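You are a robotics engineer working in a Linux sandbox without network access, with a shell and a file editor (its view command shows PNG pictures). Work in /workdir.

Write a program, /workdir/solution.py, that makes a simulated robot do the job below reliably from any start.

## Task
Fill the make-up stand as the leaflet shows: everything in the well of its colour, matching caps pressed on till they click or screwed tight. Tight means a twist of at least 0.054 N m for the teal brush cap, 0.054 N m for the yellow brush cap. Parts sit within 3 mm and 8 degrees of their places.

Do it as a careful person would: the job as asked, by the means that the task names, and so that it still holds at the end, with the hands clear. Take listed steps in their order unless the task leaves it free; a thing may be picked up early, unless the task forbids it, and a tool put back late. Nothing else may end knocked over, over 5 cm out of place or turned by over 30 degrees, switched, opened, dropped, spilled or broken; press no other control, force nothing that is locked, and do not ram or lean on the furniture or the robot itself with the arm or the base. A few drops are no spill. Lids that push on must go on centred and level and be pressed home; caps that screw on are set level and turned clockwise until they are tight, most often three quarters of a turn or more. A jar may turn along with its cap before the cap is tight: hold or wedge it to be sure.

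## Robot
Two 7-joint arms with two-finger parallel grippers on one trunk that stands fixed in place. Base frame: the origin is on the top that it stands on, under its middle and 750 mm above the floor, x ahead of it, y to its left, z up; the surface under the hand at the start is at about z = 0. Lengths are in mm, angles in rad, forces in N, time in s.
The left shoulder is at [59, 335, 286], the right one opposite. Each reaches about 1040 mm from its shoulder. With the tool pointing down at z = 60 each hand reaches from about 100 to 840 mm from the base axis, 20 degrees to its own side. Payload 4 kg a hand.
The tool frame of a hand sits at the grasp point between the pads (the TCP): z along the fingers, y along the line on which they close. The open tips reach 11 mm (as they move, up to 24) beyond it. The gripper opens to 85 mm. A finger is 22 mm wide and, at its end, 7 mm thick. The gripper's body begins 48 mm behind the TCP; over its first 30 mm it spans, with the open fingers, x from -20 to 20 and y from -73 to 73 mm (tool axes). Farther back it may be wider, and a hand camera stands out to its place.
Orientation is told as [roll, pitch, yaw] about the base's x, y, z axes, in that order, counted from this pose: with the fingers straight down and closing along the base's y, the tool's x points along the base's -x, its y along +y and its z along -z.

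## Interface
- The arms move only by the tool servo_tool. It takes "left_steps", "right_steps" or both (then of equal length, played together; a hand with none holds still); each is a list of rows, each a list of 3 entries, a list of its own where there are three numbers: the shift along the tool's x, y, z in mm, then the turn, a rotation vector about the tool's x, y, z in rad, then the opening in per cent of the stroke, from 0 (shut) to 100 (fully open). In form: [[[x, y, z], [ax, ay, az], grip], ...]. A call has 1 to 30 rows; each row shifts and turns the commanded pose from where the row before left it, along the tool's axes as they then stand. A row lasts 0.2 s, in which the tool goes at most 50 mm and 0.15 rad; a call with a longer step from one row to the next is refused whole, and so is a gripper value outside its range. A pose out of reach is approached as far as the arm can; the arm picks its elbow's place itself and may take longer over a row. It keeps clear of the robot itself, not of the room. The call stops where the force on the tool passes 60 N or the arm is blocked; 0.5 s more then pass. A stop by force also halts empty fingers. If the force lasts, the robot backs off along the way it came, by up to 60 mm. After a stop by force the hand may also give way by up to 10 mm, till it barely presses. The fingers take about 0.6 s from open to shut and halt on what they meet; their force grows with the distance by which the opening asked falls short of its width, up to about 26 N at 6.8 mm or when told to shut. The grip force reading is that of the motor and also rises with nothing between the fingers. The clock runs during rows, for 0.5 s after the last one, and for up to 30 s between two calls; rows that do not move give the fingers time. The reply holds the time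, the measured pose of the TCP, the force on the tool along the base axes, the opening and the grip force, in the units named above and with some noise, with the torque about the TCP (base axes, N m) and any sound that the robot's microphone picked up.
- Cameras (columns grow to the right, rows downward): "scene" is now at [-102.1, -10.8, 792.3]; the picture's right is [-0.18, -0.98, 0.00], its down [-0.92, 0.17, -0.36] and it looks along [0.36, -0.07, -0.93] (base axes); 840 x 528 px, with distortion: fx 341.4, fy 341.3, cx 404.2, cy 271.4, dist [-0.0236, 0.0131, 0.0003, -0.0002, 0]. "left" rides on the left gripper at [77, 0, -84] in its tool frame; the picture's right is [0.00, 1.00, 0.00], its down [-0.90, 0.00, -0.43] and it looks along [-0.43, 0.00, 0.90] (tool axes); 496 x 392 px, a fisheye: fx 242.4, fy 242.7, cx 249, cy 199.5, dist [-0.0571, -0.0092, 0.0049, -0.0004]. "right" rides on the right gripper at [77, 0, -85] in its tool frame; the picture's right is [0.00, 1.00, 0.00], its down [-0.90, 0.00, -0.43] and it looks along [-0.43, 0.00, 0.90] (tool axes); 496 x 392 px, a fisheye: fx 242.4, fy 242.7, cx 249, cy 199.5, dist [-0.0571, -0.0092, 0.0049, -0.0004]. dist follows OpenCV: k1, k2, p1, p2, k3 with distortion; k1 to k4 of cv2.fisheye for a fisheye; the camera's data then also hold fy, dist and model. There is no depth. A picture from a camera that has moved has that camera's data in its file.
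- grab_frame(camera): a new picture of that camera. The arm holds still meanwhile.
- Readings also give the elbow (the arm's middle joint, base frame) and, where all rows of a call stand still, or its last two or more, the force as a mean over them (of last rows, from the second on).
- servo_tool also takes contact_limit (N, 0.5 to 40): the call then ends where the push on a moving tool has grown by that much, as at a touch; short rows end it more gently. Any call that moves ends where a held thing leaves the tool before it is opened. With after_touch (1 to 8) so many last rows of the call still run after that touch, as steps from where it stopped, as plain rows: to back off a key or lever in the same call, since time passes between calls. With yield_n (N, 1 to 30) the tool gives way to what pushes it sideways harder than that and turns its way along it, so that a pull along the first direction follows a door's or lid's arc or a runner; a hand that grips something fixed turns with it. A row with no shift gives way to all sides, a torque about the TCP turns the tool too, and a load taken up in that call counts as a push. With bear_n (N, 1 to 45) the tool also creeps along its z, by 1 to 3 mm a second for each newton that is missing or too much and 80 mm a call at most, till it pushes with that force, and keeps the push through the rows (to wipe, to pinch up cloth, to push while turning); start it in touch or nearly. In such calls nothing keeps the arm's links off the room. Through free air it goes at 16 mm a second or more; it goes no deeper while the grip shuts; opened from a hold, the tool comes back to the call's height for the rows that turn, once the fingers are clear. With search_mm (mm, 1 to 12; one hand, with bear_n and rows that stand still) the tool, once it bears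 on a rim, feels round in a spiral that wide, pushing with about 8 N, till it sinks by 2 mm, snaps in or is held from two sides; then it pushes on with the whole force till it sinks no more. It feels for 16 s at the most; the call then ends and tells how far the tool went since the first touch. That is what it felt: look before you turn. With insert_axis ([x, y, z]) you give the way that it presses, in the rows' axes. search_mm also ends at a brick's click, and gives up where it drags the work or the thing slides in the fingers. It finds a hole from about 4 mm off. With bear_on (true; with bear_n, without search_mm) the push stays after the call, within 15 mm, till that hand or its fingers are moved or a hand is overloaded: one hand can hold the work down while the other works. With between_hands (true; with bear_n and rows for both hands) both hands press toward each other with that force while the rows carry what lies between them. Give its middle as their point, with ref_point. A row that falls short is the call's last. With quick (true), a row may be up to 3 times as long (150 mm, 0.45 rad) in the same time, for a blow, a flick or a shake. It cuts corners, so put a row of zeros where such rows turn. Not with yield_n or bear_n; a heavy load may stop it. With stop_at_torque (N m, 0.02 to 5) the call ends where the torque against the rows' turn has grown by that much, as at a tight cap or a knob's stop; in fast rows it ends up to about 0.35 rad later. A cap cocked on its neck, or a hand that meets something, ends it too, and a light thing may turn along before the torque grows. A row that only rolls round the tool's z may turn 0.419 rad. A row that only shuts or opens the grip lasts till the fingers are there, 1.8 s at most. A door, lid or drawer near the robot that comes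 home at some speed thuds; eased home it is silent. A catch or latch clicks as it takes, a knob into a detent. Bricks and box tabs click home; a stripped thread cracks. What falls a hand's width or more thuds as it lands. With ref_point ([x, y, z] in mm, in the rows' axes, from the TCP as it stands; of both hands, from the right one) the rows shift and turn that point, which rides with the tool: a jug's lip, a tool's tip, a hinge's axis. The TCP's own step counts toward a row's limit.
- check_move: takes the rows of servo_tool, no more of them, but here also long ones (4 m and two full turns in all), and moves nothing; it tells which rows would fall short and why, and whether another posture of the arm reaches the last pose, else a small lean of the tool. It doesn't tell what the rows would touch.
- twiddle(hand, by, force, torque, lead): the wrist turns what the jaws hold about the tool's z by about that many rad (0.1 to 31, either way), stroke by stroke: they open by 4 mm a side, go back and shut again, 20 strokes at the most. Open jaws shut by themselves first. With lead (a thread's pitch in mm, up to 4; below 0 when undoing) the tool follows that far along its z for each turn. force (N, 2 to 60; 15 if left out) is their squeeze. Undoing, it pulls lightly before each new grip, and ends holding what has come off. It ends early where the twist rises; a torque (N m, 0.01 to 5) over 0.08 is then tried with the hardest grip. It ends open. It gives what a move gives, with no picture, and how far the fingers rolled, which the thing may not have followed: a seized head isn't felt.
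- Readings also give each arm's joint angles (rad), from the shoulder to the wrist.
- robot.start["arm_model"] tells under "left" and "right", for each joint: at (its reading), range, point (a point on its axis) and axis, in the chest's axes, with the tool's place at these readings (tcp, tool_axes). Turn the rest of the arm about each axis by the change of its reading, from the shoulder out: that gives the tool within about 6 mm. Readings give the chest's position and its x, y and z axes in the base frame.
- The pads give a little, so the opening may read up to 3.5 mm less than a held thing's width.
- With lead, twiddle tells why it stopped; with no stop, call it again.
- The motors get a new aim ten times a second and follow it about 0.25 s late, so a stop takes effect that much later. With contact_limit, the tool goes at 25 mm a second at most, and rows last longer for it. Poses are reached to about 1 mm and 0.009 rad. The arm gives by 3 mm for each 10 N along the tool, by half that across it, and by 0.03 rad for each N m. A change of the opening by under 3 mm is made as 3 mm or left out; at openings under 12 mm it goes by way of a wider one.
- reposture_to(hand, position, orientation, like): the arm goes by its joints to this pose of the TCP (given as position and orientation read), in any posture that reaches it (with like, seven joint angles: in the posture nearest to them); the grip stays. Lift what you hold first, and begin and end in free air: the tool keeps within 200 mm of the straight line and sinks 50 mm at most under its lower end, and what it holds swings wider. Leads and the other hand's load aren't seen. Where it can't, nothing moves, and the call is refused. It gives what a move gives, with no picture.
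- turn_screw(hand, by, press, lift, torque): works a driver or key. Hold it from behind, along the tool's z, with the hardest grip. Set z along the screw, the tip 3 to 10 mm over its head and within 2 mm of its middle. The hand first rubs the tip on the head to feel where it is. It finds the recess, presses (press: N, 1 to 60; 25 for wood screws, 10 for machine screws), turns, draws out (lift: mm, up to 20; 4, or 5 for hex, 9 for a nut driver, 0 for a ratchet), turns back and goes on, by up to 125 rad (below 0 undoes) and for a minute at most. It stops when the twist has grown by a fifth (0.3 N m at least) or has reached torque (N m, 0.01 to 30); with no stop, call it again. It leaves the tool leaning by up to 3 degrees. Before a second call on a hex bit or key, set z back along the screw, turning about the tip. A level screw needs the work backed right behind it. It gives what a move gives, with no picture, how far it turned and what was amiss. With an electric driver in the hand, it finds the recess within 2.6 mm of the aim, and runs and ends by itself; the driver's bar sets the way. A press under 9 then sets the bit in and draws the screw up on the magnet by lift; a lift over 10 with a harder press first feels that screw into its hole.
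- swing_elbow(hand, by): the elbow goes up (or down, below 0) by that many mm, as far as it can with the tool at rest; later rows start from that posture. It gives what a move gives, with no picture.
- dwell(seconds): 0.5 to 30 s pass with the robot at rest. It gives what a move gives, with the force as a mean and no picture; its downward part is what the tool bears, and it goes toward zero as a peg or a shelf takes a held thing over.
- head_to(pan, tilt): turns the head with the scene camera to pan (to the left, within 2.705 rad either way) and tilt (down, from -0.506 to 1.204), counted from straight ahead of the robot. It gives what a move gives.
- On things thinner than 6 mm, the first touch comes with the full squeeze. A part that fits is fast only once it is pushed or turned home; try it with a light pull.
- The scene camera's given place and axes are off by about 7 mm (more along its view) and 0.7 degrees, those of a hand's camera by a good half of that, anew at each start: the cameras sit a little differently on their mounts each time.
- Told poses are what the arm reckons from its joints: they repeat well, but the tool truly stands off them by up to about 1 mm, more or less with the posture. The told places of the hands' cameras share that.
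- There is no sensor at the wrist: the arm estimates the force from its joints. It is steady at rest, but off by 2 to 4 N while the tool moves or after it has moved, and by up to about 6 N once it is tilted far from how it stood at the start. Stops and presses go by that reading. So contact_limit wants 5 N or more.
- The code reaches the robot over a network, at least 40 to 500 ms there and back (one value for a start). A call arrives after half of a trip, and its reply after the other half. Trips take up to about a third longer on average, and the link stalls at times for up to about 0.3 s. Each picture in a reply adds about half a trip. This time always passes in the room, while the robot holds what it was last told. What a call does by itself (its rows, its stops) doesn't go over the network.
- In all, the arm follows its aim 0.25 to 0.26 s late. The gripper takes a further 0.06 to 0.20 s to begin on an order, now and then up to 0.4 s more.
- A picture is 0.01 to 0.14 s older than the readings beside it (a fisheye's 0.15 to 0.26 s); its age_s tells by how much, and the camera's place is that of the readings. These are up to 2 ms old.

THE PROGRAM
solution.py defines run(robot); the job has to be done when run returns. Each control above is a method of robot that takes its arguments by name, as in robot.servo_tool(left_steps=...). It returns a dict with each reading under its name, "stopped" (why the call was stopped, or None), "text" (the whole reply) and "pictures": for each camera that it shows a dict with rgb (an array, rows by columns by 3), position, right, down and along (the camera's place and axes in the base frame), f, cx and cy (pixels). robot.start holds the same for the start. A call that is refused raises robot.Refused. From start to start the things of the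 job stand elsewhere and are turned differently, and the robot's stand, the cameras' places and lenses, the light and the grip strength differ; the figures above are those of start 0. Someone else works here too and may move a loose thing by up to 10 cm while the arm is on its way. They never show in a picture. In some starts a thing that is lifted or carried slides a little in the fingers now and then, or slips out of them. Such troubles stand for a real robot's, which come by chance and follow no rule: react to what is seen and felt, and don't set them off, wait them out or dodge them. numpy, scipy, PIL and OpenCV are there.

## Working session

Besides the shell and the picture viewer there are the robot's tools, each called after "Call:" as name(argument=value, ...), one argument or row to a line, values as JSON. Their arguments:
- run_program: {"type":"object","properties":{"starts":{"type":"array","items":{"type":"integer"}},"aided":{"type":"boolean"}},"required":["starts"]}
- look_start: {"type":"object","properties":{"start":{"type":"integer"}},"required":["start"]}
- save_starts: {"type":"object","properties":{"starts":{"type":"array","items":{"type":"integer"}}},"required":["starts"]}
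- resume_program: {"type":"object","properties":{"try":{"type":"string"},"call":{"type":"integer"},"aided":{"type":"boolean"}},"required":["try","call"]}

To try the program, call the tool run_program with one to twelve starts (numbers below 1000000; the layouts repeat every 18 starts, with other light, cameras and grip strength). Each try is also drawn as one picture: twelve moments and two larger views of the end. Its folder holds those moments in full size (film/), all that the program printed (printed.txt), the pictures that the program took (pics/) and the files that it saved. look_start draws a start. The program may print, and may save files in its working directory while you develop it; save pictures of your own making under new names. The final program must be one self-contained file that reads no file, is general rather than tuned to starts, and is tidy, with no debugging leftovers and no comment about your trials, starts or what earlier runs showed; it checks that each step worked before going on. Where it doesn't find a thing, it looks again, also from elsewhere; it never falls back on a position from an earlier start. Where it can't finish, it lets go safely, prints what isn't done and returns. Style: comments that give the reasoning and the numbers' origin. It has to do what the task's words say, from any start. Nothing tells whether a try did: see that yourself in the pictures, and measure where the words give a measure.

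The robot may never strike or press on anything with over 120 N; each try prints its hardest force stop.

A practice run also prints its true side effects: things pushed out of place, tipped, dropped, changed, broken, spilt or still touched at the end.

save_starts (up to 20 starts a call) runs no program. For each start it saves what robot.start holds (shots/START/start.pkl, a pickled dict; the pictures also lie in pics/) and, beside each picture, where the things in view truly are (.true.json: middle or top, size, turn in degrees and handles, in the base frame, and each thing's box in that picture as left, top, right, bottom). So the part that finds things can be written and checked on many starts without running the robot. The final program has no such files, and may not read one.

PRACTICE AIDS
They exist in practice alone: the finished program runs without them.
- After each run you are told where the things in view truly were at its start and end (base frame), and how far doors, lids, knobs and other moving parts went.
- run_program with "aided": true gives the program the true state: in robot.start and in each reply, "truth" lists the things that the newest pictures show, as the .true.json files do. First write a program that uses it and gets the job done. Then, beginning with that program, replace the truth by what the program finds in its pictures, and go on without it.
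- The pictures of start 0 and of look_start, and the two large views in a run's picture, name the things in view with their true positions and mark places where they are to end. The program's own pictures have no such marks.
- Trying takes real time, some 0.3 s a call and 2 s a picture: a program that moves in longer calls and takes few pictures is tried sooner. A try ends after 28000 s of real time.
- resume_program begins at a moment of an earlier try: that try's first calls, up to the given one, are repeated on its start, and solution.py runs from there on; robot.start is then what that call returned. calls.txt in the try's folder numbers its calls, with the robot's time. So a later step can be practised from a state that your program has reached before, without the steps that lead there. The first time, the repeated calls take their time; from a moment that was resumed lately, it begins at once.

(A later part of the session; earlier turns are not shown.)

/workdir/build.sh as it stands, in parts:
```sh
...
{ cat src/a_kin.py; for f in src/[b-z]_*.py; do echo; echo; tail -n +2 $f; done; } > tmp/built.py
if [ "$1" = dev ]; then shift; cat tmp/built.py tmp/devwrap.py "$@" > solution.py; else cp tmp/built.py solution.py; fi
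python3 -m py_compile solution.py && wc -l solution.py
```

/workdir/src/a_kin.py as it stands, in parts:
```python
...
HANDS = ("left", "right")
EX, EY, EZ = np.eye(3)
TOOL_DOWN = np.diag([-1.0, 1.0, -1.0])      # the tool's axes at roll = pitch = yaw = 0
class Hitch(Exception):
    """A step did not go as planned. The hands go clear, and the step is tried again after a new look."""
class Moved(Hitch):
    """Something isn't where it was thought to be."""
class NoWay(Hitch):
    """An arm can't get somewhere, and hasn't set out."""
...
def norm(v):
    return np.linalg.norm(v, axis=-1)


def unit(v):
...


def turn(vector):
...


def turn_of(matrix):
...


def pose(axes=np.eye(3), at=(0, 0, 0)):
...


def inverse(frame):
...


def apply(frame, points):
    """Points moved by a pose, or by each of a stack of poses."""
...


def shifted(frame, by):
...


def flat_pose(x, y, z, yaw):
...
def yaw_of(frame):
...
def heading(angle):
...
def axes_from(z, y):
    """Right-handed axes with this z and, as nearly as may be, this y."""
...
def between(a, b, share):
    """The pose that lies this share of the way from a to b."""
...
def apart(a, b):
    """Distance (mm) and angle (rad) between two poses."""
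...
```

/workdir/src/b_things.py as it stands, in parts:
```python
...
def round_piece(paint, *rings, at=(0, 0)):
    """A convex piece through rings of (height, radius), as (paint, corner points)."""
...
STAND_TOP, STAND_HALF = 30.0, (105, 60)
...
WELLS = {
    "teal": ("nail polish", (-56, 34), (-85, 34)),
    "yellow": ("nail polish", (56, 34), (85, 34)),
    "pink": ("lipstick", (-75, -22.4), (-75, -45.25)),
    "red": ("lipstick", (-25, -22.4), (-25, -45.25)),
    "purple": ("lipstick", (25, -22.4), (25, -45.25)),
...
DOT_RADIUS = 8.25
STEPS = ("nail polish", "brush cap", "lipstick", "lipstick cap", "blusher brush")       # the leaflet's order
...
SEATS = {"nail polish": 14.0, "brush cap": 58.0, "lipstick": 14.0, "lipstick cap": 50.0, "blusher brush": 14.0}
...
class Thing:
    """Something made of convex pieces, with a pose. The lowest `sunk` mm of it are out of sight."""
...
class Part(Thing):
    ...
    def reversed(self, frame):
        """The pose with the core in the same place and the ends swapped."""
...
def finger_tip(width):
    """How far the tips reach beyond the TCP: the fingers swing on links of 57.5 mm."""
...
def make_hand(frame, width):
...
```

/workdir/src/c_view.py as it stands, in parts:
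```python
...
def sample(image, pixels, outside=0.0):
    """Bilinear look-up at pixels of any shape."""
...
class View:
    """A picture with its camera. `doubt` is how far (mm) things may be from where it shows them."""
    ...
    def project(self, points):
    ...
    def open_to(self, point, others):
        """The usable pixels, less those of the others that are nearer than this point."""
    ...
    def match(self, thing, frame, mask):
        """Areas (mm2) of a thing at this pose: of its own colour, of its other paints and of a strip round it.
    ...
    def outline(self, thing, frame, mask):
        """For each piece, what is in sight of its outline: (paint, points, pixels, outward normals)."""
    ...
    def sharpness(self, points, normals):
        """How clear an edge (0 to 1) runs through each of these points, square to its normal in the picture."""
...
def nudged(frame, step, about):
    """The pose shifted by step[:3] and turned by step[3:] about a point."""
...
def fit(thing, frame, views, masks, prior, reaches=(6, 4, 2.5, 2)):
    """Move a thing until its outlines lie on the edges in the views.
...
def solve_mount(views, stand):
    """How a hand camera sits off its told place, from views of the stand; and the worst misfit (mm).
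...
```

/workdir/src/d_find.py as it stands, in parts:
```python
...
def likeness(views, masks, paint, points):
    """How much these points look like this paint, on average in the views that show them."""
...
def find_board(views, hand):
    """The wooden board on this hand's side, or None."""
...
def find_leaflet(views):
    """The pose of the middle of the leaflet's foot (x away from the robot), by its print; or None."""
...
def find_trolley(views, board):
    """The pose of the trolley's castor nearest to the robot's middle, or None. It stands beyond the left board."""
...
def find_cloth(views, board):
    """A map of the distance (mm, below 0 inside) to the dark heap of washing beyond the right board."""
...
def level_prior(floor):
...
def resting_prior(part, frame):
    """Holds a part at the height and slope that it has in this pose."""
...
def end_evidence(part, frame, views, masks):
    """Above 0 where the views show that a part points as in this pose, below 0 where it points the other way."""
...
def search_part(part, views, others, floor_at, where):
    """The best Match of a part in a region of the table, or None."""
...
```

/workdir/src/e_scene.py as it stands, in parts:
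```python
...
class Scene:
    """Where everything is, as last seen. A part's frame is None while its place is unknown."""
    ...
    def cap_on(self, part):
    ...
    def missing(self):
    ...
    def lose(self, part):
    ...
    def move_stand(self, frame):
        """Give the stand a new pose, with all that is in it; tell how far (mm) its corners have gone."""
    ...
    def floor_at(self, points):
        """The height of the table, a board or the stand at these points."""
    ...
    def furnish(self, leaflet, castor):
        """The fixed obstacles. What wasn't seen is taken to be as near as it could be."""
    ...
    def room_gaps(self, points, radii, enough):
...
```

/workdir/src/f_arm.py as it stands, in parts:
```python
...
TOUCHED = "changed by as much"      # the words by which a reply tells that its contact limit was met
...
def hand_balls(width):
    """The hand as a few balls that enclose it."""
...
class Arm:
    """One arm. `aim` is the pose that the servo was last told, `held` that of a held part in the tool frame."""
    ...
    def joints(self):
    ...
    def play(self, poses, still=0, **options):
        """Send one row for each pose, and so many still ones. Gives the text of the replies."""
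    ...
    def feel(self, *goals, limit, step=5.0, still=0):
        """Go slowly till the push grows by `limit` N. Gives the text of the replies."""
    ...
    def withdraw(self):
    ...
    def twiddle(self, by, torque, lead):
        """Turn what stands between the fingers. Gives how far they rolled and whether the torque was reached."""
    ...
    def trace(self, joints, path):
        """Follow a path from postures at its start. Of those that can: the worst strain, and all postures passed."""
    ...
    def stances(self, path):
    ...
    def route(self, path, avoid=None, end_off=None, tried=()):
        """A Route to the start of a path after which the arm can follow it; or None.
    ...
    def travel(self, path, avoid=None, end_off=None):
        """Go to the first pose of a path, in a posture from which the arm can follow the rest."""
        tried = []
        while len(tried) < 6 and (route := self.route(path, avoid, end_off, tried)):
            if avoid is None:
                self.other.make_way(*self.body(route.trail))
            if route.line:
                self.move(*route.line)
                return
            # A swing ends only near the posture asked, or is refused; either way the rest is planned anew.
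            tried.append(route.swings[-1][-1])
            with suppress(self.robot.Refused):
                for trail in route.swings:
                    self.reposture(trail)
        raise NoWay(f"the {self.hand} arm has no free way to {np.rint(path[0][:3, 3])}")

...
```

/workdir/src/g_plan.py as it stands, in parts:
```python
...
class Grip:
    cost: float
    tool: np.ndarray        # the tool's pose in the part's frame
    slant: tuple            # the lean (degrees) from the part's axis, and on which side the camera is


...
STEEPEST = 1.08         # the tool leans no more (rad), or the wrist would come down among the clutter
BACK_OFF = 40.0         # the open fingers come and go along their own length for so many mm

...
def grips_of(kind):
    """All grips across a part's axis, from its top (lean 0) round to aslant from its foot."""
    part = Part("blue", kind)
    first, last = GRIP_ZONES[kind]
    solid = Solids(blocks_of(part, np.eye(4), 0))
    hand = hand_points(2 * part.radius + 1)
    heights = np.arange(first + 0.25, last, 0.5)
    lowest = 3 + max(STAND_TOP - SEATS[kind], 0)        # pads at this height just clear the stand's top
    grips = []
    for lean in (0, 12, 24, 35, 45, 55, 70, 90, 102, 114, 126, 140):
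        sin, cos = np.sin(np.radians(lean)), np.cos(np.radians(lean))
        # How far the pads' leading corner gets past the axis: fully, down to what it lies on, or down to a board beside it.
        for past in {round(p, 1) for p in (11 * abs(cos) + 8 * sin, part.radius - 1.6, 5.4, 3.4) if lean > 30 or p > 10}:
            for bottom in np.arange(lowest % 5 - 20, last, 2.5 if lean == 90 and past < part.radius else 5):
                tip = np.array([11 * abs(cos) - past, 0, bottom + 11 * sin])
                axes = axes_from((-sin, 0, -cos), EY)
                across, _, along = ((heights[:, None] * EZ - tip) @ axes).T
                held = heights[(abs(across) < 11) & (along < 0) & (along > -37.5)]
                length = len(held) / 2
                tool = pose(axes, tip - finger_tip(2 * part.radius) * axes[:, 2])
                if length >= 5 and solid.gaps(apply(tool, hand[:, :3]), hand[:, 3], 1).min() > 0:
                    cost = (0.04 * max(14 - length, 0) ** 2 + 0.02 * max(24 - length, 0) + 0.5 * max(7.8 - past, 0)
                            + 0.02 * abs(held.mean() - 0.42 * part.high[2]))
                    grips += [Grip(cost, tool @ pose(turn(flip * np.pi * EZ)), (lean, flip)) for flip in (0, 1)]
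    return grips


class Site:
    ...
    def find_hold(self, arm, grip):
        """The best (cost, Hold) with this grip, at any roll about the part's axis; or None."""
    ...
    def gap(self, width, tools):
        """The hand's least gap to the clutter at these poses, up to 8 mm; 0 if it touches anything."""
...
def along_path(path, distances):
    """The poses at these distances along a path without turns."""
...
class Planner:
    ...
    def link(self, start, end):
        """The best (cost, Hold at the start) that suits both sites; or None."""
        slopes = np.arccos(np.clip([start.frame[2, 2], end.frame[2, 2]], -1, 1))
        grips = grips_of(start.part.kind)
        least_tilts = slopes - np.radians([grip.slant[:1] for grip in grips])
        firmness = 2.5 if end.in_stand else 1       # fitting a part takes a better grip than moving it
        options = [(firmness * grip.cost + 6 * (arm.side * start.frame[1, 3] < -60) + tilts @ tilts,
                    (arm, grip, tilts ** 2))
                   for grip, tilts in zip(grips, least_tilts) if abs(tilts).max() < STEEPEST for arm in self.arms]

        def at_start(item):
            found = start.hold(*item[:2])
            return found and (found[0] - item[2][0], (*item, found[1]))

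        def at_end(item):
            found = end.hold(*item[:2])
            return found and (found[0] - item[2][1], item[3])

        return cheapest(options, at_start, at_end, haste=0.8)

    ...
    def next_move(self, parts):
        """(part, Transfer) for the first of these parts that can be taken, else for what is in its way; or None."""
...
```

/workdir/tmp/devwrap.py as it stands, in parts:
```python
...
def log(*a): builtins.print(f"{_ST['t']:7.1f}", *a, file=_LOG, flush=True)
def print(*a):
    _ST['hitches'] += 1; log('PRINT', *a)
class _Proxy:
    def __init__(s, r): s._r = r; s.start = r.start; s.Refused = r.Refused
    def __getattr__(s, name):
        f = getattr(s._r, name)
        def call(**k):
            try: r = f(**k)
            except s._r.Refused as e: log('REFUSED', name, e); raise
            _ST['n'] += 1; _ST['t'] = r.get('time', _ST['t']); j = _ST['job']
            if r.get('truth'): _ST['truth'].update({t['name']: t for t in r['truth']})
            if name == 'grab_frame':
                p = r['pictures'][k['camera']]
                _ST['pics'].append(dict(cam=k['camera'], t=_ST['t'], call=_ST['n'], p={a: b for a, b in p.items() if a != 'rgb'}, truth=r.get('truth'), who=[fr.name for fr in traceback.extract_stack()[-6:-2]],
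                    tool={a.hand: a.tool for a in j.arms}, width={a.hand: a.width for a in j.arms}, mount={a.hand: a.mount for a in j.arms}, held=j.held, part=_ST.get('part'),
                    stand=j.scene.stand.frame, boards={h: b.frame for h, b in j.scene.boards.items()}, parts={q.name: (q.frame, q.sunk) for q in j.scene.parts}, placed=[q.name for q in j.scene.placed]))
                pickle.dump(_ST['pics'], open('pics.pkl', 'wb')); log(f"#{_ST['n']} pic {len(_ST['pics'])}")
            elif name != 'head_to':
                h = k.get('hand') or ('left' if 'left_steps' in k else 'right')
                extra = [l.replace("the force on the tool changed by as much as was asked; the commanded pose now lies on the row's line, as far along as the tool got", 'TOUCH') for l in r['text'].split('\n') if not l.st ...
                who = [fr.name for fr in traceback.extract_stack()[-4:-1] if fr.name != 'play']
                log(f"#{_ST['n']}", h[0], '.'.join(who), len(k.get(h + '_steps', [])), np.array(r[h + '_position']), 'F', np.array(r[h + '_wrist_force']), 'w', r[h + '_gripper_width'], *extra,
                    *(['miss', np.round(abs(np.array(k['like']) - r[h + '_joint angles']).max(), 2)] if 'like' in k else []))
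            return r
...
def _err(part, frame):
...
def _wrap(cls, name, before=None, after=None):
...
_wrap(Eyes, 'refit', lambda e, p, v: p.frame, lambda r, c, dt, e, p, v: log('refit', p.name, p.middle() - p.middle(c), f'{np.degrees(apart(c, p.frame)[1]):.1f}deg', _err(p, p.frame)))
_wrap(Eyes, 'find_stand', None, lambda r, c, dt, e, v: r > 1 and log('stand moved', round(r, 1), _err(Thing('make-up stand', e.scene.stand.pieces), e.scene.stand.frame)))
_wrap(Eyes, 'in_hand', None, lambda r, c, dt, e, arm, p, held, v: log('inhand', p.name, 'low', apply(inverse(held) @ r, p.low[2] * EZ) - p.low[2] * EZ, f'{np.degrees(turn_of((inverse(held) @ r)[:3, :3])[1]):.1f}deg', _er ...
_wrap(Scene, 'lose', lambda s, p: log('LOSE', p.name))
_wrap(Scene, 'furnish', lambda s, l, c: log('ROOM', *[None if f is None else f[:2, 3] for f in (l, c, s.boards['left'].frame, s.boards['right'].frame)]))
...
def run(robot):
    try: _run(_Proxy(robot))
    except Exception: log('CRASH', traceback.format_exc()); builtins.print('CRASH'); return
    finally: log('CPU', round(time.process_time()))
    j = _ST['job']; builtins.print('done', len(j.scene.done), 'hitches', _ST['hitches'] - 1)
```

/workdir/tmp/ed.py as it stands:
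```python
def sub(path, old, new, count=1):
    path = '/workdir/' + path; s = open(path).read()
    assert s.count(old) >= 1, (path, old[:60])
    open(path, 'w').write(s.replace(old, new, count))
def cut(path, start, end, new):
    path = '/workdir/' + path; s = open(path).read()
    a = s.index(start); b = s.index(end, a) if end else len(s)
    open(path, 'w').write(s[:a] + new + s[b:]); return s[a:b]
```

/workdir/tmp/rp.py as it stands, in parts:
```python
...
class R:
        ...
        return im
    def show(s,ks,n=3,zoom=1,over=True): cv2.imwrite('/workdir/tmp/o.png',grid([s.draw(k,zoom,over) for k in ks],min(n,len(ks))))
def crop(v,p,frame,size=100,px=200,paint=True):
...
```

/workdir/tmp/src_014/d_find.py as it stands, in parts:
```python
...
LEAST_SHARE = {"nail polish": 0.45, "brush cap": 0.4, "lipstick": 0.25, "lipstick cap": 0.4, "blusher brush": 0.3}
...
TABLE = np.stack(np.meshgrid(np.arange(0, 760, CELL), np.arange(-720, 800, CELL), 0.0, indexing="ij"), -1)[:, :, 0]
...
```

```bash
cd /workdir && python3 - <<'EOF'
import sys; sys.path.insert(0,'tmp')
from ed import *
sub('src/f_arm.py', '''                self.move(*route.line)
                return
            # A swing ends only near the posture asked, or is refused; either way the rest is planned anew.
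            tried.append(route.swings[-1][-1])
''', '''                self.move(*route.line)
                if len(self.trace(self.joints[None], path)[0]):
                    return
            # A swing ends only near the posture asked, or is refused; either way the rest is planned anew.
            tried.append(route.swings[-1][-1] if route.swings else self.joints)
''')

# planner
sub('src/g_plan.py', '''    slant: tuple            # the lean (degrees) from the part's axis, and on which side the camera is
''', '''    slant: tuple = ()       # the lean (degrees) from the part's axis, and on which side the camera is
    blind: bool = False     # the camera can't tell which way the part points as the hand comes near
''')
sub('src/g_plan.py', '''                    grips += [Grip(cost, tool @ pose(turn(flip * np.pi * EZ)), (lean, flip)) for flip in (0, 1)]
''', '''                    for flip, turned in enumerate((tool, tool @ pose(turn(np.pi * EZ)))):
                        eye = apply(turned, CAMERA - BACK_OFF * EZ) - part.core
                        blind = kind == "lipstick cap" and abs(eye[2]) - part.core[2] < 0.3 * norm(eye)
                        grips.append(Grip(cost, turned, (lean, flip), blind))
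''')
sub('src/g_plan.py', "BACK_OFF = 40.0 ", "CAMERA = np.array([77.0, 0.0, -84.0])       # in the tool frame\nBACK_OFF = 40.0 ")
sub('src/g_plan.py', '''        options = [(firmness * grip.cost + 6 * (arm.side * start.frame[1, 3] < -60) + tilts @ tilts,
''', '''        unsure = 8 * (start.part.pointing < 0.15)
        options = [(firmness * grip.cost + unsure * grip.blind + 6 * (arm.side * start.frame[1, 3] < -60) + tilts @ tilts,
''')
EOF
cat > src/h_look.py <<'EOF'
from g_plan import *
# ---------------------------------------------------------------------------------------------
# Keeping the scene up to date
# ---------------------------------------------------------------------------------------------

class Slide:
    """Follows a held part, which can only slide and turn along the pads, from picture to picture."""

    # Away from the camera (mm), across its view (mm), and the turn (rad).
    TRIALS = np.array(list(product(np.arange(-10, 12.1, 1.0), np.arange(-9.6, 9.7, 0.4), np.radians([-6, -3, 0, 3, 6]))))

    def __init__(self, part, gripped):
        self.part, self.gripped, self.scores = part, gripped, 0.0

    def follow(self, tool, view):
        """The part's pose in the tool frame: as it was gripped, unless the outline clearly lies elsewhere."""
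        pieces = list(view.outline(self.part, tool @ self.gripped, view.usable))
        if sum(len(piece[1]) for piece in pieces) < 30:
            return self.gripped
        points, normals = (np.vstack([piece[k] for piece in pieces]) for k in (1, 3))
        middle = self.part.middle(self.gripped)
        sight = unit(middle - CAMERA)
        directions = np.array([sight, np.cross(EY, sight)])
        moved = ((apply(inverse(tool), points) - middle) @ turn(np.outer(self.TRIALS[:, 2], -EY))
                 + (middle + self.TRIALS[:, :2] @ directions)[:, None])
        self.scores = 0.6 * self.scores + view.sharpness(apply(tool, moved), normals).mean(1)
        scores = self.scores / self.scores.max()
        best = np.argmax(scores - abs(self.TRIALS) @ (0.002, 0.002, 0.25))
        if scores[(abs(self.TRIALS) < (2.1, 0.9, 0.01)).all(1)].max() > 0.87 * scores[best]:
            return self.gripped
        depth, across, angle = self.TRIALS[best]
        depth -= np.clip(depth, 0, 2.5)     # shaded rims make a part look thinner, and so up to 2.5 mm farther
        return nudged(self.gripped, np.append((depth, across) @ directions, angle * EY), middle)


class Eyes:
    def __init__(self, robot, scene, arms):
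        self.robot, self.scene, self.arms = robot, scene, arms
        self.leaflet = self.castor = self.slide = None
        self.doubted = set()    # things that a single picture didn't show in their places
        self.trusted = set()    # those of them that a look round then found there after all

    def look(self, arm):
        """A view from a hand, with the hands and what it holds blanked out."""
        view = View(self.robot.grab_frame(camera=arm.hand)["pictures"][arm.hand], arm.mount, 0.5)
        view.usable = view.open_to(None, [make_hand(each.tool, each.width) for each in self.arms])
        if arm.held is not None:
            part = self.scene.carried
            if arm.width < 3:
                raise Hitch(f"the {part.name} has slipped out")
            arm.hold(part, self.slide.follow(arm.tool, view))
            view.usable = view.open_to(None, [Thing(part.name, part.pieces, arm.tool @ arm.held)])
        return view

    def get_bearings(self):
        """Find the boards and the furniture in the first pictures, or else in new ones from higher up."""
        pictures, views = self.robot.start["pictures"].values(), []
        for pan in (0.35, -0.35, None):
            for picture in pictures:
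                views.append(View(picture, np.eye(4), 6))
                views[-1].usable = views[-1].open_to(None, [make_hand(arm.tool, arm.width) for arm in self.arms])
            boards = {hand: find_board(views, hand) for hand in HANDS}
            leaflet, castor = find_leaflet(views), boards["left"] and find_trolley(views, boards["left"])
            if pan is None or all(found is not None for found in (boards["right"], leaflet, castor)):
                break
            self.robot.head_to(pan=pan, tilt=1.15)
            for arm in self.arms:
                arm.move(shifted(arm.aim, 30 * EZ) @ pose(turn(pan * EZ)), speed=0.5)
            pictures = [self.robot.grab_frame(camera=camera)["pictures"][camera] for camera in ("scene", *HANDS)]
        if not all(boards.values()):
            raise Hitch("the boards with the parts are not in sight")
        self.scene.boards, self.leaflet, self.castor = boards, leaflet, castor
        self.scene.furnish(leaflet, castor)

    def look_round(self, arm, centre, height=220, count=4):
        """Views from a hand that points down over a place, or as near to it as it can, and rolls between them."""
        balls = np.vstack([hand_balls(0), arm.load])
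        rolls = (np.arange(count) - (count - 1) / 2) * 6.1 / count
        shifts = [0 * EX] + [radius * heading(k * np.pi / 4) for radius in range(25, 150, 25) for k in range(8)]
        for shift in shifts:
            tool = flat_pose(*(centre + shift)[:2], height, yaw_of(arm.aim @ pose(TOOL_DOWN))) @ pose(TOOL_DOWN)
            all_round = tool @ np.array([pose(turn(roll * EZ)) for roll in np.arange(0, 6.2, 0.4)])
            costs, trails = arm.stances([tool])
            if (self.scene.room_gaps(apply(all_round, balls[:, :3]), balls[:, 3], 20).min() < 15
                    or costs.min(initial=np.inf) > 1.6):
                continue
            last_joint = trails[np.argmin(costs + abs(trails[:, 0] - arm.joints)[:, :6].max(1)), 0, 6]
            path = [tool @ pose(turn((roll - last_joint) * arm.chain.signs[6] * EZ))
                    for roll in (rolls if last_joint < 0 else -rolls)]
            with suppress(NoWay):
                arm.opening = 0.0
                arm.travel(path)
                views = [self.look(arm)]
                for goal in path[1:]:
                    arm.move(goal)
                    views.append(self.look(arm))
                return views
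        raise NoWay(f"the {arm.hand} hand can't get over {np.rint(centre[:2])}")

    def nearest_arm(self, place):
        return min(self.arms, key=lambda arm: norm(arm.chain.shoulder - place) + norm(arm.aim[:3, 3] - place))

    def calibrate(self, arm):
        """Find the stand, and from it the camera's place on the hand. It fails if the stand is moved meanwhile."""
        scene = self.scene
        middle = between(*(board.frame for board in scene.boards.values()), 0.5)
        for aside in (0, -80, 60, 0, 0):
            known = scene.stand.frame
            views = self.look_round(arm, middle[:3, 3] + aside * EX if known is None else known[:3, 3], 180, 3)
            mount, misfit = solve_mount(views, scene.stand)
            if self.find_stand(views) and misfit < 0.8:
                arm.mount = mount
                return
        raise Hitch(f"the {arm.hand} camera doesn't show the stand well")

    def survey(self):
        scene = self.scene
        self.get_bearings()
        looks = []
        for arm in self.arms[::-1]:
            self.calibrate(arm)
            views = self.look_round(arm, scene.boards[arm.hand].frame[:3, 3])
            board = scene.boards[arm.hand] = find_board(views, arm.hand) or scene.boards[arm.hand]
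            if arm.hand == "right":
                scene.cloth = find_cloth(views, board)
            else:
                castor = find_trolley(views, board)
                scene.furnish(self.leaflet, self.castor if castor is None else castor)
            looks.append((views, board.frame[:3, 3]))
        self.search(looks)

    def search(self, looks):
        """Look for all missing parts in (views, middle of their region), those with most of their colour first."""
        scene = self.scene
        dots = [Thing("dot", [round_piece(colour, (STAND_TOP, DOT_RADIUS + 1), at=dot)], scene.stand.frame, colour)
                for colour, (_, _, dot) in WELLS.items()]
        for part in sorted(scene.missing(), key=lambda part: part.kind == "lipstick"):
            if any(self.find_in_place(part, views) for views, centre in looks if self.near_stand(centre)):
                continue
            part.sunk = 24 if part.kind == "blusher brush" else None        # it may stand in its holder
            found = [(best, views) for views, centre in looks if (best := search_part(
                part, views, dots + scene.others(), scene.floor_at, norm((TABLE - centre)[..., :2]) < 270))]
            if found:
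                best, views = max(found, key=lambda item: item[0].gain)
                part.frame, part.sunk = best.frame, part.sunk if best.frame[2, 2] > 0.9 else None
                part.pointing = end_evidence(part, part.frame, views, self.masks(views, part))

    def find_in_place(self, part, views):
        """Whether a part that was lost sight of stands in its place, having slipped in."""
        scene, host = self.scene, self.scene.host(part)
        if part.last_seen is None or host not in (None, *scene.placed):
            return False
        last_seen = part.last_seen
        scene.place(part, scene.goal(part))
        seen = match(part, part.frame, views, self.masks(views, part))
        if seen.share < LEAST_SHARE[part.kind] or seen.whole < 0.6:
            scene.lose(part)
            part.last_seen = last_seen
        elif host is None:
            scene.done.add(part)
        return part in scene.placed

    def review(self, place):
        """Look round over a place, and bring all that is near it up to date."""
        scene = self.scene
        views = self.look_round(self.nearest_arm(place), place)
        before = {thing: thing.middle() for thing in self.doubted if thing.frame is not None}
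        if (scene.stand in self.doubted or self.near_stand(place)) and self.find_stand(views):
            self.doubted.discard(scene.stand)
        for hand, board in scene.boards.items():
            if norm((board.middle() - place)[:2]) < 150:
                scene.boards[hand] = find_board(views, hand) or board
        in_doubt = {part for part in scene.others() if part in before and norm((before[part] - place)[:2]) < 150}
        self.doubted -= in_doubt
        for part in self.gone(views, place) | in_doubt - set(scene.placed):
            scene.lose(part)
        self.search([(views, place)])
        self.trusted |= {thing for thing, middle in before.items() if thing not in self.doubted
                         and thing.frame is not None and norm(thing.middle() - middle) < 5}

    def catch_up(self):
        """Look for doubted and missing things where they were last seen, then all over the table."""
        scene = self.scene
        left, right = (scene.boards[hand].frame[:3, 3] for hand in HANDS)
        elsewhere = [(left + right) / 2 + (x, 0, 0) for x in (70, -110)]
        elsewhere += [board + (x, side * y, 0) for x, y in ((0, 0), (130, 60), (-110, 150), (-130, -100))
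                      for board, side in ((left, 1), (right, -1))]
        visited = []
        while True:
            self.doubted = {thing for thing in self.doubted if thing.frame is not None}
            wanted = [thing.middle() for thing in self.doubted] + [part.last_seen for part in scene.missing()]
            if not wanted:
                return
            wanted = [place for place in wanted if place is not None]
            elsewhere.sort(key=lambda place: norm(place - wanted[0]) if wanted else 0)
            places = [place for place in wanted + elsewhere if all(norm((place - old)[:2]) > 50 for old in visited)]
            if not places:
                break
            visited.append(places[0])
            with suppress(NoWay):
                self.review(places[0])
        scene.given_up.update(scene.missing())
        self.doubted.clear()

    # ---- checks on the way ------------------------------------------------------------------

    def masks(self, views, part):
        """What can be seen of a part in each view."""
        others, middle = self.scene.others(part), part.middle()
        if middle[2] < STAND_TOP + 10 and self.scene.floor_at(middle) < STAND_TOP:
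            others.append(self.scene.stand)
        if part in self.scene.placed:
            others = [other for other in others if other is not self.scene.host(part)]
        twins = [other for other in others if other.colour == part.colour]
        return [view.open_to(middle, others) & view.open_to(None, twins) for view in views]

    def near_stand(self, place):
        return norm((self.scene.stand.middle() - place)[:2]) < 200

    def stand_fit(self, frame, views):
        """The stand's pose near this one; None if too few of its dots are where they should be."""
        scene, before = self.scene, self.scene.stand.frame
        scene.move_stand(frame)
        masks = [view.open_to(None, scene.others()) for view in views]
        if before is not None:
            scene.move_stand(before)
        scene.stand.frame = before

        def prior(trial):
            return np.append(level_prior(0)(trial), (trial - frame)[:2, 3] / 3)

        frame = fit(scene.stand, frame, views, masks, prior)
        rings = [apply(frame, (points + points.mean(0)) / 2) for _, points in scene.stand.pieces[1:]]
        right = sum(likeness(views[-1:], masks[-1:], colour, ring).mean() for colour, ring in zip(WELLS, rings))
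        in_sight = sum(sample(masks[-1], views[-1].project(ring)).mean() for ring in rings)
        return frame if right >= 0.6 * in_sight - 0.3 else None

    def find_stand(self, views):
        """Find the stand where it was, or else anywhere in the views; tell whether it was found."""
        before = self.scene.stand.frame
        frame = None if before is None else self.stand_fit(before, views)
        for view in views[::-1]:
            if frame is None and (rough := find_stand(view)) is not None:
                frame = self.stand_fit(rough, [view])
        if frame is not None:
            self.scene.move_stand(frame)
        return frame is not None

    def gone(self, views, place):
        """The parts round a place that the views no longer show."""
        parts = [part for part in self.scene.others()
                 if norm((part.middle() - place)[:2]) < 170 and self.scene.cap_on(part) is None]
        matches = [match(part, part.frame, views, self.masks(views, part)) for part in parts]
        return {part for part, seen in zip(parts, matches) if seen.area > 150 and seen.whole < 0.15}

    def doubt(self, things):
        things = set(things) - self.trusted
        if things:
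            self.doubted |= things
            raise Moved("the " + " and the ".join(thing.name for thing in things) + " may have been moved")

    def check_stand(self, views):
        frame = self.stand_fit(self.scene.stand.frame, views)
        if frame is None:
            self.doubt([self.scene.stand])
        elif self.scene.move_stand(frame) > 8:
            raise Moved("the stand has been moved")

    def check_round(self, views, place):
        """Make sure that nothing has been moved near a place to which a hand is about to go down."""
        if self.near_stand(place):
            self.check_stand(views)
        self.doubt(self.gone(views[-1:], place) - set(self.scene.placed))

    def refit(self, part, views):
        """Correct where a resting part is and how it is turned. Its height and slope stay."""
        before, masks = part.frame, self.masks(views, part)
        frame = fit(part, before, views, masks, resting_prior(part, before))
        seen = match(part, frame, views[-1:], masks[-1:])
        if seen.area > 80 and seen.whole < 0.3:
            self.doubt([part])
            return
        yaw = turn_of(frame[:3, :3] @ before[:3, :3].T)[2] if part.square or abs(before[2, 2]) < 0.9 else 0.0
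        core = apply(before, part.core)
        part.frame = nudged(before, np.append((apply(frame, part.core) - core) * (1, 1, 0), yaw * EZ), core)
        if part in self.scene.placed:
            self.scene.place(part, part.frame)

    def check_ends(self, part, views):
        """Make sure, from near by, which way a part points."""
        part.pointing += end_evidence(part, part.frame, views, self.masks(views, part))
        if part.pointing < -0.1:
            part.frame, part.pointing = part.reversed(part.frame), -part.pointing
            raise Moved(f"the {part.name} points the other way")
EOF
cat > src/i_job.py <<'EOF'
from h_look import *
# ---------------------------------------------------------------------------------------------
# The job
# ---------------------------------------------------------------------------------------------

TOUCH = 6.0             # N: just over the 2 to 4 N by which the force reading is off in motion
BUMP = 10.0             # N: ends a move that should meet nothing
TWIST = 0.1             # N m for the brush caps: nearly twice the 0.054 asked, as the reading is rough
TRIES = 12              # moves and hitches for one part before it is given up
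# Where to feel for an opening, in steps along the pads (the way a part can slide in them) and across them.
PECKS = [(1, 0), (-1, 0), (0, 1), (0, -1), (2, 0), (-2, 0), (1, 1), (-1, -1), (1, -1), (-1, 1), (3, 0), (-3, 0)]


class Job:
    def __init__(self, robot):
        self.scene = Scene()
        readings = dict(robot.start)
        left, right = self.arms = [Arm(robot, readings, self.scene, hand) for hand in HANDS]
        left.other, right.other = right, left
        self.eyes, self.planner = Eyes(robot, self.scene, self.arms), Planner(self.scene, self.arms)

    # ---- taking a part ----------------------------------------------------------------------

    def lower(self, arm, *goals, short=0.0):
        """Go down through poses, meeting nothing before the last `short` mm."""
        if TOUCHED in arm.feel(*goals, limit=BUMP, still=2) and apart(arm.tool, goals[-1])[0] > short + 1:
            raise Hitch(f"the {arm.hand} hand met something")

    def approach(self, part, hold):
        """Bring the open fingers round a part, looking at it from over the clutter and again from near by."""
        arm, planned = hold.arm, part.frame
        arm.opening = hold.opening
        arm.travel(hold.empty[::-1] + hold.loaded[1:])
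        views = []
        for stage in (1, 0):
            views.append(self.eyes.look(arm))
            self.eyes.check_round(views, part.middle())
            self.eyes.refit(part, views)
            if not stage and part not in self.scene.placed:
                self.eyes.check_ends(part, views[-1:])
            path = [part.frame @ inverse(planned) @ tool for tool in hold.empty]
            distance, angle = apart(path[0], hold.empty[0])
            if distance > 12 or angle > 0.2 or (distance > 2.5 or angle > 0.06) and not self.planner.site(
                    part, part.frame, nudge=8).gap(hold.opening, along_path(path, (0, 20, 40, 70))):
                raise Moved(f"the {part.name} is not quite where it seemed")
            arm.way_back = [tool[:3, 3] for tool in path[stage + 1:]]
            self.lower(arm, path[stage + 1], path[stage], short=0 if stage else 2.5)

    def take(self, part, hold):
        arm = hold.arm
        self.approach(part, hold)
        seen = inverse(arm.tool) @ part.frame
        arm.grip(0.0)
        self.scene.lose(part)
        width = arm.width
        if not -3.5 < width - 2 * part.radius < 2:      # the pads give by up to 3.5 mm
            arm.grip(hold.opening)
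            raise Hitch(f"the fingers shut to {width:.1f} mm, not on the {part.name}")
        # The pads have centred the part and turned it into their plane.
        held = pose(axes_from(seen[:3, 2] * (1, 0, 1), hold.grip.tool[1, :3]), seen[:3, 3] * (1, 0, 1))
        arm.hold(part, held)
        self.eyes.slide, part.turned = Slide(part, held), 0.0
        arm.way_back = [(arm.aim + goal - hold.loaded[0])[:3, 3] for goal in hold.loaded[1:]]

    # ---- putting it down --------------------------------------------------------------------

    def carry(self, arm, part, frames, drops):
        """Bring the held part over the first of these poses at which, or up to `drops` mm over which, it can be left."""
        grip = Grip(0.0, inverse(arm.held))
        for frame, drop in product(frames, drops):
            site = self.planner.site(part, shifted(frame, drop * EZ))
            for _ in range(2):
                if found := site.find_hold(arm, grip):
                    hold = found[1]
                    with suppress(NoWay):
                        arm.travel(hold.loaded[::-1] + hold.empty[1:])
                        return hold, shifted(hold.loaded[0] @ inverse(grip.tool), -drop * EZ)
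                    self.planner.shunned.append(hold.loaded[0])
        raise Hitch(f"the hand can't put the {part.name} there as it holds it")

    def release(self, arm, hold):
        arm.hold(None, None)
        self.eyes.trusted.clear()
        arm.way_back = [(arm.aim + goal - hold.empty[0])[:3, 3] for goal in hold.empty[1:]]
        arm.grip(hold.opening)
        arm.withdraw()

    def lay_down(self, arm, part, spot=None):
        """Leave the held part at this spot on the table, or at any other that is free."""
        spots = [frame for _, frame in sorted(self.planner.spots(part, arm.aim[:3, 3]), key=lambda item: item[0])]
        hold, frame = self.carry(arm, part, spots if spot is None else [spot] + spots, (0, 3))
        self.eyes.check_round([self.eyes.look(arm)], frame[:3, 3])
        arm.way_back = [arm.aim[:3, 3]]
        tool = frame @ inverse(arm.held)
        arm.feel(pose(tool[:3, :3], (*tool[:2, 3], arm.aim[2, 3])), shifted(tool, -5 * EZ), limit=TOUCH)
        if arm.tool[2, 3] > tool[2, 3] + 10:
            self.planner.shunned.append(hold.loaded[0])
            raise Hitch(f"the {part.name} met something before the table")
        part.frame = frame
        self.release(arm, hold)

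    def peck(self, arm, part, seat):
        """Feel round for the opening that a part has missed; tell whether it went in. The hand lifts off before
        each step aside, since dragging would push the light stand along."""
        def height():
            return arm.tool[2, 3] - seat[2, 3]

        def try_at(place, lift):
            top = (height() + lift) * EZ
            arm.move(pose(seat[:3, :3], arm.aim[:3, 3] + lift * EZ), shifted(seat, place + top), speed=0.08)
            arm.feel(shifted(seat, place - 9 * EZ), limit=TOUCH, step=3)

        along = unit(np.cross(seat[:3, 1], EZ))
        steps = np.array(PECKS) @ [along, np.cross(EZ, along)]
        # Below this height the brush is in the bottle's neck, or the stick in the cap, so the error is small.
        guided = {"brush cap": 11, "lipstick cap": 23}.get(part.kind, 0)
        deepest, best = height(), np.zeros(3)
        for size, lift, enough in ((3.0, 5, max(guided, seated(part))), (1.3, 3, seated(part))):
            for place in best + size * steps:
                if deepest < enough:
                    break
                try_at(place, lift)
                if height() < deepest - 1:
                    deepest, best = height(), place
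            if deepest > guided:
                break
        if part.kind == "brush cap" and seated(part) < deepest < guided:     # nowhere deeper: it has slid in the grip
            try_at(best, 3)
            return height() < guided
        return height() < seated(part)

    def insert(self, arm, part):
        """Put the held part into its well, or a cap on its host."""
        scene, host = self.scene, self.scene.host(part)
        hold, frame = self.carry(arm, part, [scene.goal(part)], (0, 2, 4.5, 7))
        roll = inverse(scene.goal(part)) @ frame
        entry = STAND_TOP if host is None else SEATS[host.kind] + host.high[2]
        depth = entry - SEATS[part.kind] - part.low[2]

        def sight(views):
            """The tool's pose with the part on its seat, after one more look."""
            views.append(self.eyes.look(arm))
            self.eyes.check_stand(views)
            if host is not None:
                self.eyes.refit(host, views)
            return scene.goal(part) @ roll @ inverse(arm.held)

        def over(seat):
            return shifted(seat, max(arm.aim[2, 3] - seat[2, 3], depth + 5) * EZ)

        first = []
        seat = sight(first)
        arm.way_back = [arm.aim[:3, 3]]
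        self.lower(arm, over(seat), shifted(seat, (depth + 14) * EZ))
        for feel_round in (False, True):
            seat = sight(first[:])
            text = arm.feel(over(seat), shifted(seat, -9 * EZ), limit=TOUCH)
            if arm.tool[2, 3] - seat[2, 3] < seated(part) or feel_round and self.peck(arm, part, seat):
                break
            arm.move(shifted(arm.aim, (seat[2, 3] + depth + 14 - arm.aim[2, 3]) * EZ), speed=0.2)
        else:
            self.planner.shunned.append(hold.loaded[0])
            part.pointing = 0.0
            raise Hitch(f"the {part.name} doesn't go in")
        scene.place(part, scene.goal(part))
        try:
            if host is None or part.kind == "lipstick cap" and ("snap" in text or self.press(arm)):
                scene.done.add(part)
        finally:        # a cap that is on would take its lipstick along
            self.release(arm, hold)
        views = [self.eyes.look(arm)]
        self.eyes.check_stand(views)
        self.eyes.refit(part, views)

    # ---- making caps fast -------------------------------------------------------------------

    def press(self, arm):
        """Press straight down from a touch till a cap clicks; tell whether it did. The arm gives 0.4 mm a newton."""
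        start, clicked = arm.aim, False
        for limit in (13, 22):
            clicked = clicked or "snap" in arm.feel(shifted(start, -12 * EZ), limit=limit, step=1.5)
        arm.move(arm.tool, speed=0.1)
        return clicked

    def top_hold(self, part, tips):
        """A Hold from straight above with the fingertips at this height on a part in the stand."""
        grip = Grip(0.0, pose(TOOL_DOWN, (tips + finger_tip(2 * part.radius)) * EZ))
        site = self.planner.site(part, part.frame)
        for arm in self.arms[::-1]:     # the right elbow has more room to wander while the wrist rolls
            if found := site.find_hold(arm, grip):
                return found[1]
        raise Hitch(f"no hand gets at the {part.name} from above")

    def press_home(self, part):
        """Press a lipstick cap that didn't click in the grip with the shut fingertips."""
        hold = self.top_hold(part, part.high[2] + 22)
        self.approach(part, hold)
        hold.arm.grip(0.0)
        hold.arm.feel(shifted(hold.arm.aim, -28 * EZ), limit=TOUCH)
        if self.press(hold.arm) or hold.arm.tool[2, 3] < hold.empty[0][2, 3] - 21:
            self.scene.done.add(part)

    def screw_tight(self, part):
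        """Turn a brush cap down. Its thread takes two turns of 2.6 mm; the square well holds the bottle."""
        hold = self.top_hold(part, 14)
        arm = hold.arm
        self.approach(part, hold)
        for _ in range(4):
            rolled, tight = arm.twiddle(14, TWIST, 2.6)
            part.turned += rolled
            if tight and part.turned < 7:       # too early: it sits askew, so back it off
                part.turned -= arm.twiddle(-2, TWIST, None)[0]
            elif tight and rolled < 0.5:        # a fresh grip can't turn it either
                self.scene.place(part, shifted(self.scene.goal(part), -5 * EZ))
                self.scene.done.add(part)
                break
            elif not tight and part.turned > 27:        # the thread hasn't taken: it is lifted off and set on anew
                del self.scene.placed[part]
                break
        arm.grip(hold.opening)

    # ---- the whole --------------------------------------------------------------------------

    def deliver(self, arm, part, spot):
        """Bring the held part to a spot or (None) to its place. After a hitch it is laid down to be taken anew."""
        scene, to_stand = self.scene, spot is None
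        for _ in range(7):
            try:
                arm.withdraw()
                if arm.width < 3:
                    break
                self.eyes.catch_up()
                if to_stand and scene.host(part) in (None, *scene.placed):
                    self.insert(arm, part)
                else:
                    self.lay_down(arm, part, spot)
                return
            except Hitch as hitch:
                if arm.held is None:
                    raise
                print(f"{part.name}: {hitch}")
                to_stand = to_stand and isinstance(hitch, Moved)
                with suppress(Hitch):
                    arm.play([], still=2)       # time for empty fingers to shut
        else:
            arm.way_back = [arm.aim[:3, 3]]
            with suppress(Hitch):
                arm.feel(shifted(arm.aim, -arm.aim[2, 3] * EZ), limit=TOUCH)
        part.last_seen = arm.tool[:3, 3]
        arm.hold(None, None)
        arm.grip(2 * part.radius + 12)
        raise Moved(f"the {part.name} is out of the hand")

    def advance(self, parts, tries):
        """Make one move toward finishing these parts."""
        scene = self.scene
        for part in parts:
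            if part in scene.placed:
                tries[part] += 1
                (self.screw_tight if part.kind == "brush cap" else self.press_home)(part)
                return
        # Lying parts go in aslant, which is easier while the stand is emptier.
        move = self.planner.next_move(sorted(parts, key=lambda p: (tries[p] // 4, p.frame[2, 2] > 0.99, -tries[p])))
        if move is None:
            tries.update(parts * 4)
            for part in parts:
                scene.lose(part)
            raise Hitch("no hand gets at the " + " or the ".join(part.name for part in parts))
        part, (hold, spot) = move
        tries[part if part in parts else parts[0]] += 1
        try:
            self.take(part, hold)
        except Hitch as hitch:
            if not isinstance(hitch, Moved):
                self.planner.shunned.append(hold.empty[0])
            raise
        self.deliver(hold.arm, part, spot)

    def do_step(self, kind):
        scene, tries = self.scene, Counter()
        for _ in range(5 * TRIES):
            try:
                for arm in self.arms:
                    arm.withdraw()
                self.eyes.catch_up()
                parts = [part for part in scene.others(*scene.done) if part.kind == kind and tries[part] < TRIES
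                         and scene.host(part) in (None, *scene.done)]
                if not parts:
                    return
                self.advance(parts, tries)
            except Hitch as hitch:
                print(f"{kind}: {hitch}")

    def run(self):
        self.eyes.survey()
        for _ in range(2):
            for kind in STEPS:
                self.do_step(kind)
            self.eyes.review(self.scene.stand.middle())
            if len(self.scene.done) == len(self.scene.parts):
                return


def seated(part):
    """A part that stops less than this (mm) over its seat is on it: about half the height of the last rim on its way."""
    return 3.0 if part.kind == "brush cap" else 9.0


def run(robot):
    job = Job(robot)
    try:
        job.run()
    except Hitch as hitch:
        print(f"Stopped: {hitch}")
    left_over = [part.name for part in job.scene.parts if part not in job.scene.done]
    print("Not done: " + ", ".join(left_over) if left_over else "The stand is filled.")
EOF
python3 - <<'EOF'
import sys; sys.path.insert(0,'/workdir/tmp')
from ed import *
f='tmp/devwrap.py'
sub(f,"    _ST['hitches'] += 1; log('PRINT', *a)\n","    _ST['hitches'] += 1; log('PRINT', *a)\n_CAP = dict(hitches=12, t=1700)\nclass _Cap(Exception): pass\n")
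sub(f,"            try: r = f(**k)\n            except s._r.Refused as e: log('REFUSED', name, e); raise\n",
"""            if _ST['hitches'] > _CAP['hitches'] or _ST['t'] > _CAP['t']: raise _Cap()
            try: r = f(**k)
            except s._r.Refused as e:
                log('REFUSED', name, e, *([k['hand'], [a.joints.tolist() for a in _ST['job'].arms], np.round(k['like'], 3).tolist()] if 'like' in k else [])); raise
""")
sub(f,"held=j.held, part=_ST.get('part')","held=next((a.held for a in j.arms if a.hand == k['camera']), None), part=_ST.get('part')")
sub(f,"traceback.extract_stack()[-4:-1] if fr.name != 'play'","traceback.extract_stack()[-5:-1] if fr.name != 'play'")
sub(f,"*extra,\n","*extra, *(['q', np.array(r[h + '_joint angles'])] if 'travel' in who else []),\n")
cut(f,"_wrap(Eyes, 'find_stand'","_wrap(Scene, 'lose'","""_wrap(Eyes, 'check_stand', lambda e, v: e.scene.stand.frame, lambda r, c, dt, e, v: apart(c, e.scene.stand.frame)[0] > 1 and log('stand moved', (e.scene.stand.frame - c)[:2, 3], _err(Thing('make-up stand', e.scene.stand.pieces), e.scene.stand.frame)))
def _slide(r, c, dt, s, tool, v):
    t = _ST['truth'].get(s.part.name)
    log('inhand', s.part.name, *(['SLID', s.part.middle(r) - s.part.middle(s.gripped), f'{np.degrees(apart(r, s.gripped)[1]):.0f}deg'] if r is not s.gripped else []), 'true', apply(inverse(tool), t['centre']) - s.part.middle(s.gripped) if t else '')
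_wrap(Slide, 'follow', None, _slide)
_wrap(Eyes, 'check_ends', lambda e, p, v: p.pointing, lambda r, c, dt, e, p, v: p.kind != 'lipstick' and abs(p.frame[2, 2]) < .9 and log('ends', p.name, round(c, 2), round(p.pointing, 2)))
_wrap(Job, 'peck', lambda j, a, p, seat: log('PECK', p.name, 'seat', seat[:3, 3]))
""")
sub(f,"    except Exception: log('CRASH'","    except _Cap: log('CAPPED'); builtins.print('CAPPED')\n    except Exception: log('CRASH'")
EOF
./build.sh dev; cd tmp; OMP_NUM_THREADS=1 timeout 550 python3 t17.py
```

```text
2287 solution.py
{'nail polish': 764, 'brush cap': 766, 'lipstick': 702, 'lipstick cap': 900, 'blusher brush': 788} 723
0: ye-np:l126/c1.8/10s>(216,74,60) ye-np:l45 te-bc:r114/2s>(309,-121,120) te-bc:r55 ye-bc:r55/c2.0 or-l:l114/5s>(316,-130,60) or-l:r55 pi-lc:r102/c1.7/5s>(304,-101,-60) pi-lc:r45 pu-lc:r55 bl-bb:l35 -- 29s
1: te-bc:r126/c2.0/5s>(366,-179,-60) te-bc:r55 ye-bc:r55 pi-lc:r90>(334,-176,-60) pi-lc:r45 re-lc:r114/7s>(390,-367,90) re-lc:r45 bl-bb:l35 -- 22s
2: te-bc:r102/c2.4>(315,-408,90) te-bc:r35 ye-bc:r114/5s>(300,-318,90) ye-bc:r55 re-l:l90/13s>(375,44,-90) re-l:r35/4s pu-l:l12/3s or-l:l0/3s bl-bb:l45/c1.9/11s>(239,268,-60) pi-l:l114/8s>(375,1,90) pi-l:l55 re-lc:r90/3s>(390,-352,90) re-lc:r45 bl-bb:l35/c1.7 -- 55s
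3: te-np:r90/24s>(300,154,-90) te-np:l45>(330,60,up) te-bc:r55/c2.0 ye-bc:r102>(375,-168,90) ye-bc:r55 pi-lc:r90/6s>(390,-382,90) pi-lc:r45 re-lc:r90/2s>(281,-334,-30) re-lc:r45 pu-lc:r70/9s>(375,-127,90) pu-lc:r55 bl-bb:l35 -- 49s
4: te-np:l114/c1.6/10s>(166,50,150) te-np:r35 te-bc:r114/6s>(300,-318,90) te-bc:r55 ye-bc:r90/c3.9/15s>(300,-408,90) ye-bc:r35 re-l:l140/11s>(180,415,-60) re-l:l35 or-l:l140/15s>(180,415,-60) or-l:l35 pi-l:l12/2s pi-lc:r70>(263,-390,0) pi-lc:r45 pu-lc:r90/c2.3/2s>(263,-390,0) pu-lc:r45 bl-bb:l35 -- 66s
5: ye-np:r114/9s>(345,-259,90) ye-np:r45 te-bc:r45 ye-bc:r102/2s>(285,-363,90) ye-bc:r55 pi-l:l24/2s re-l:l24 pu-l:r114/c2.3/11s>(345,-284,90) pu-l:r55 or-l:l35 re-lc:r35/c1.9 pi-lc:r24 bl-bb:l35 -- 31s
6: or-l:l55/9s>(256,235,-60) ye-np:l140/c2.1/3s>(186,391,-60) ye-np:l35 te-bc:r70>(375,-408,90) te-bc:r55 ye-bc:r70/c3.3/5s>(252,-390,0) ye-bc:r55 or-l:l55 re-lc:r90/6s>(319,-101,-60) re-lc:r55 bl-bb:l35 -- 31s
7: te-np:l24 te-bc:r55/c2.0 ye-bc:r45 re-l:l126/15s>(205,46,150) re-l:r35 pu-lc:r90/5s>(364,-101,-60) pu-lc:r45 bl-bb:l35 -- 26s
8: te-np:l24 te-bc:r90/c1.6/4s>(321,-59,-60) te-bc:r55 ye-bc:r140/9s>(309,-61,120) ye-bc:r55 or-l:l24 pu-lc:r24 bl-bb:l35 -- 20s
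11: te-bc:r90/4s>(315,-408,90) te-bc:r45 ye-bc:r45/c1.9 pi-l:l114/c1.7/12s>(205,-30,-150) pi-l:l35 pu-lc:r70>(263,-390,0) pu-lc:r45 pi-lc:r0/6s re-lc:r0/5s FAIL ['or-lc'] 10s bl-bb:l35 -- 42s
12: te-np:l102/c1.7/4s>(224,80,30) te-np:l55 te-bc:r90/3s>(324,91,-120) te-bc:l55 ye-bc:r140/7s>(186,-406,60) ye-bc:r45 pu-l:l126/7s>(240,100,-120) pu-l:l55 pu-lc:r114/12s>(300,-337,90) pu-lc:r45 re-lc:r24 bl-bb:l35 -- 38s
13: te-bc:r70/2s>(252,-390,0) te-bc:r55 ye-bc:r90>(375,-123,90) ye-bc:r55 pu-l:l90/5s>(360,35,60) pu-l:l55 re-lc:r90/4s>(259,-409,60) re-lc:r35 bl-bb:l35 -- 19s
14: te-bc:r55/5s>(300,-213,90) te-bc:r55 ye-bc:r90/c1.7/7s>(330,-408,90) ye-bc:r55 pi-l:l24 or-l:l24 re-lc:r102/4s>(300,-352,90) re-lc:r45 pi-lc:r24 bl-bb:l35 -- 22s
15: te-np:r102/10s>(345,-334,90) te-np:r45 ye-np:l90/8s>(306,-134,-60) ye-np:r55 te-bc:r114/3s>(306,-149,-60) te-bc:r55 ye-bc:r102>(345,-348,90) ye-bc:r55 pi-l:l55 re-l:l35 pu-l:l0/2s re-lc:r24 or-lc:r24 bl-bb:l35 -- 31s
16: te-bc:r55/c2.0 ye-bc:r55 re-l:l12/5s or-l:l0/5s pi-l:l140/32s>(180,415,-60) pi-l:l35 pu-l:l126/62s>(150,-25,60) pu-l:r55/c1.7/71s>(360,-30,up) re-lc:r24 or-lc:r24 bl-bb:l35 -- 179s
17: te-bc:r90/c2.7/11s>(375,-207,-90) te-bc:r55 ye-bc:r102/3s>(390,-378,90) ye-bc:r55 pu-l:l126/c2.1/11s>(125,-90,30) pu-l:r55/3s re-l:l0/4s or-l:l0/4s bl-bb:l55/c1.7/16s>(239,163,-60) pi-l:l114/16s>(175,46,150) pi-l:r35 re-lc:r114/c1.7/11s>(349,-191,-60) re-lc:r55 pi-lc:r24 or-lc:r24 bl-bb:l35/c1.7 -- 85s
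```

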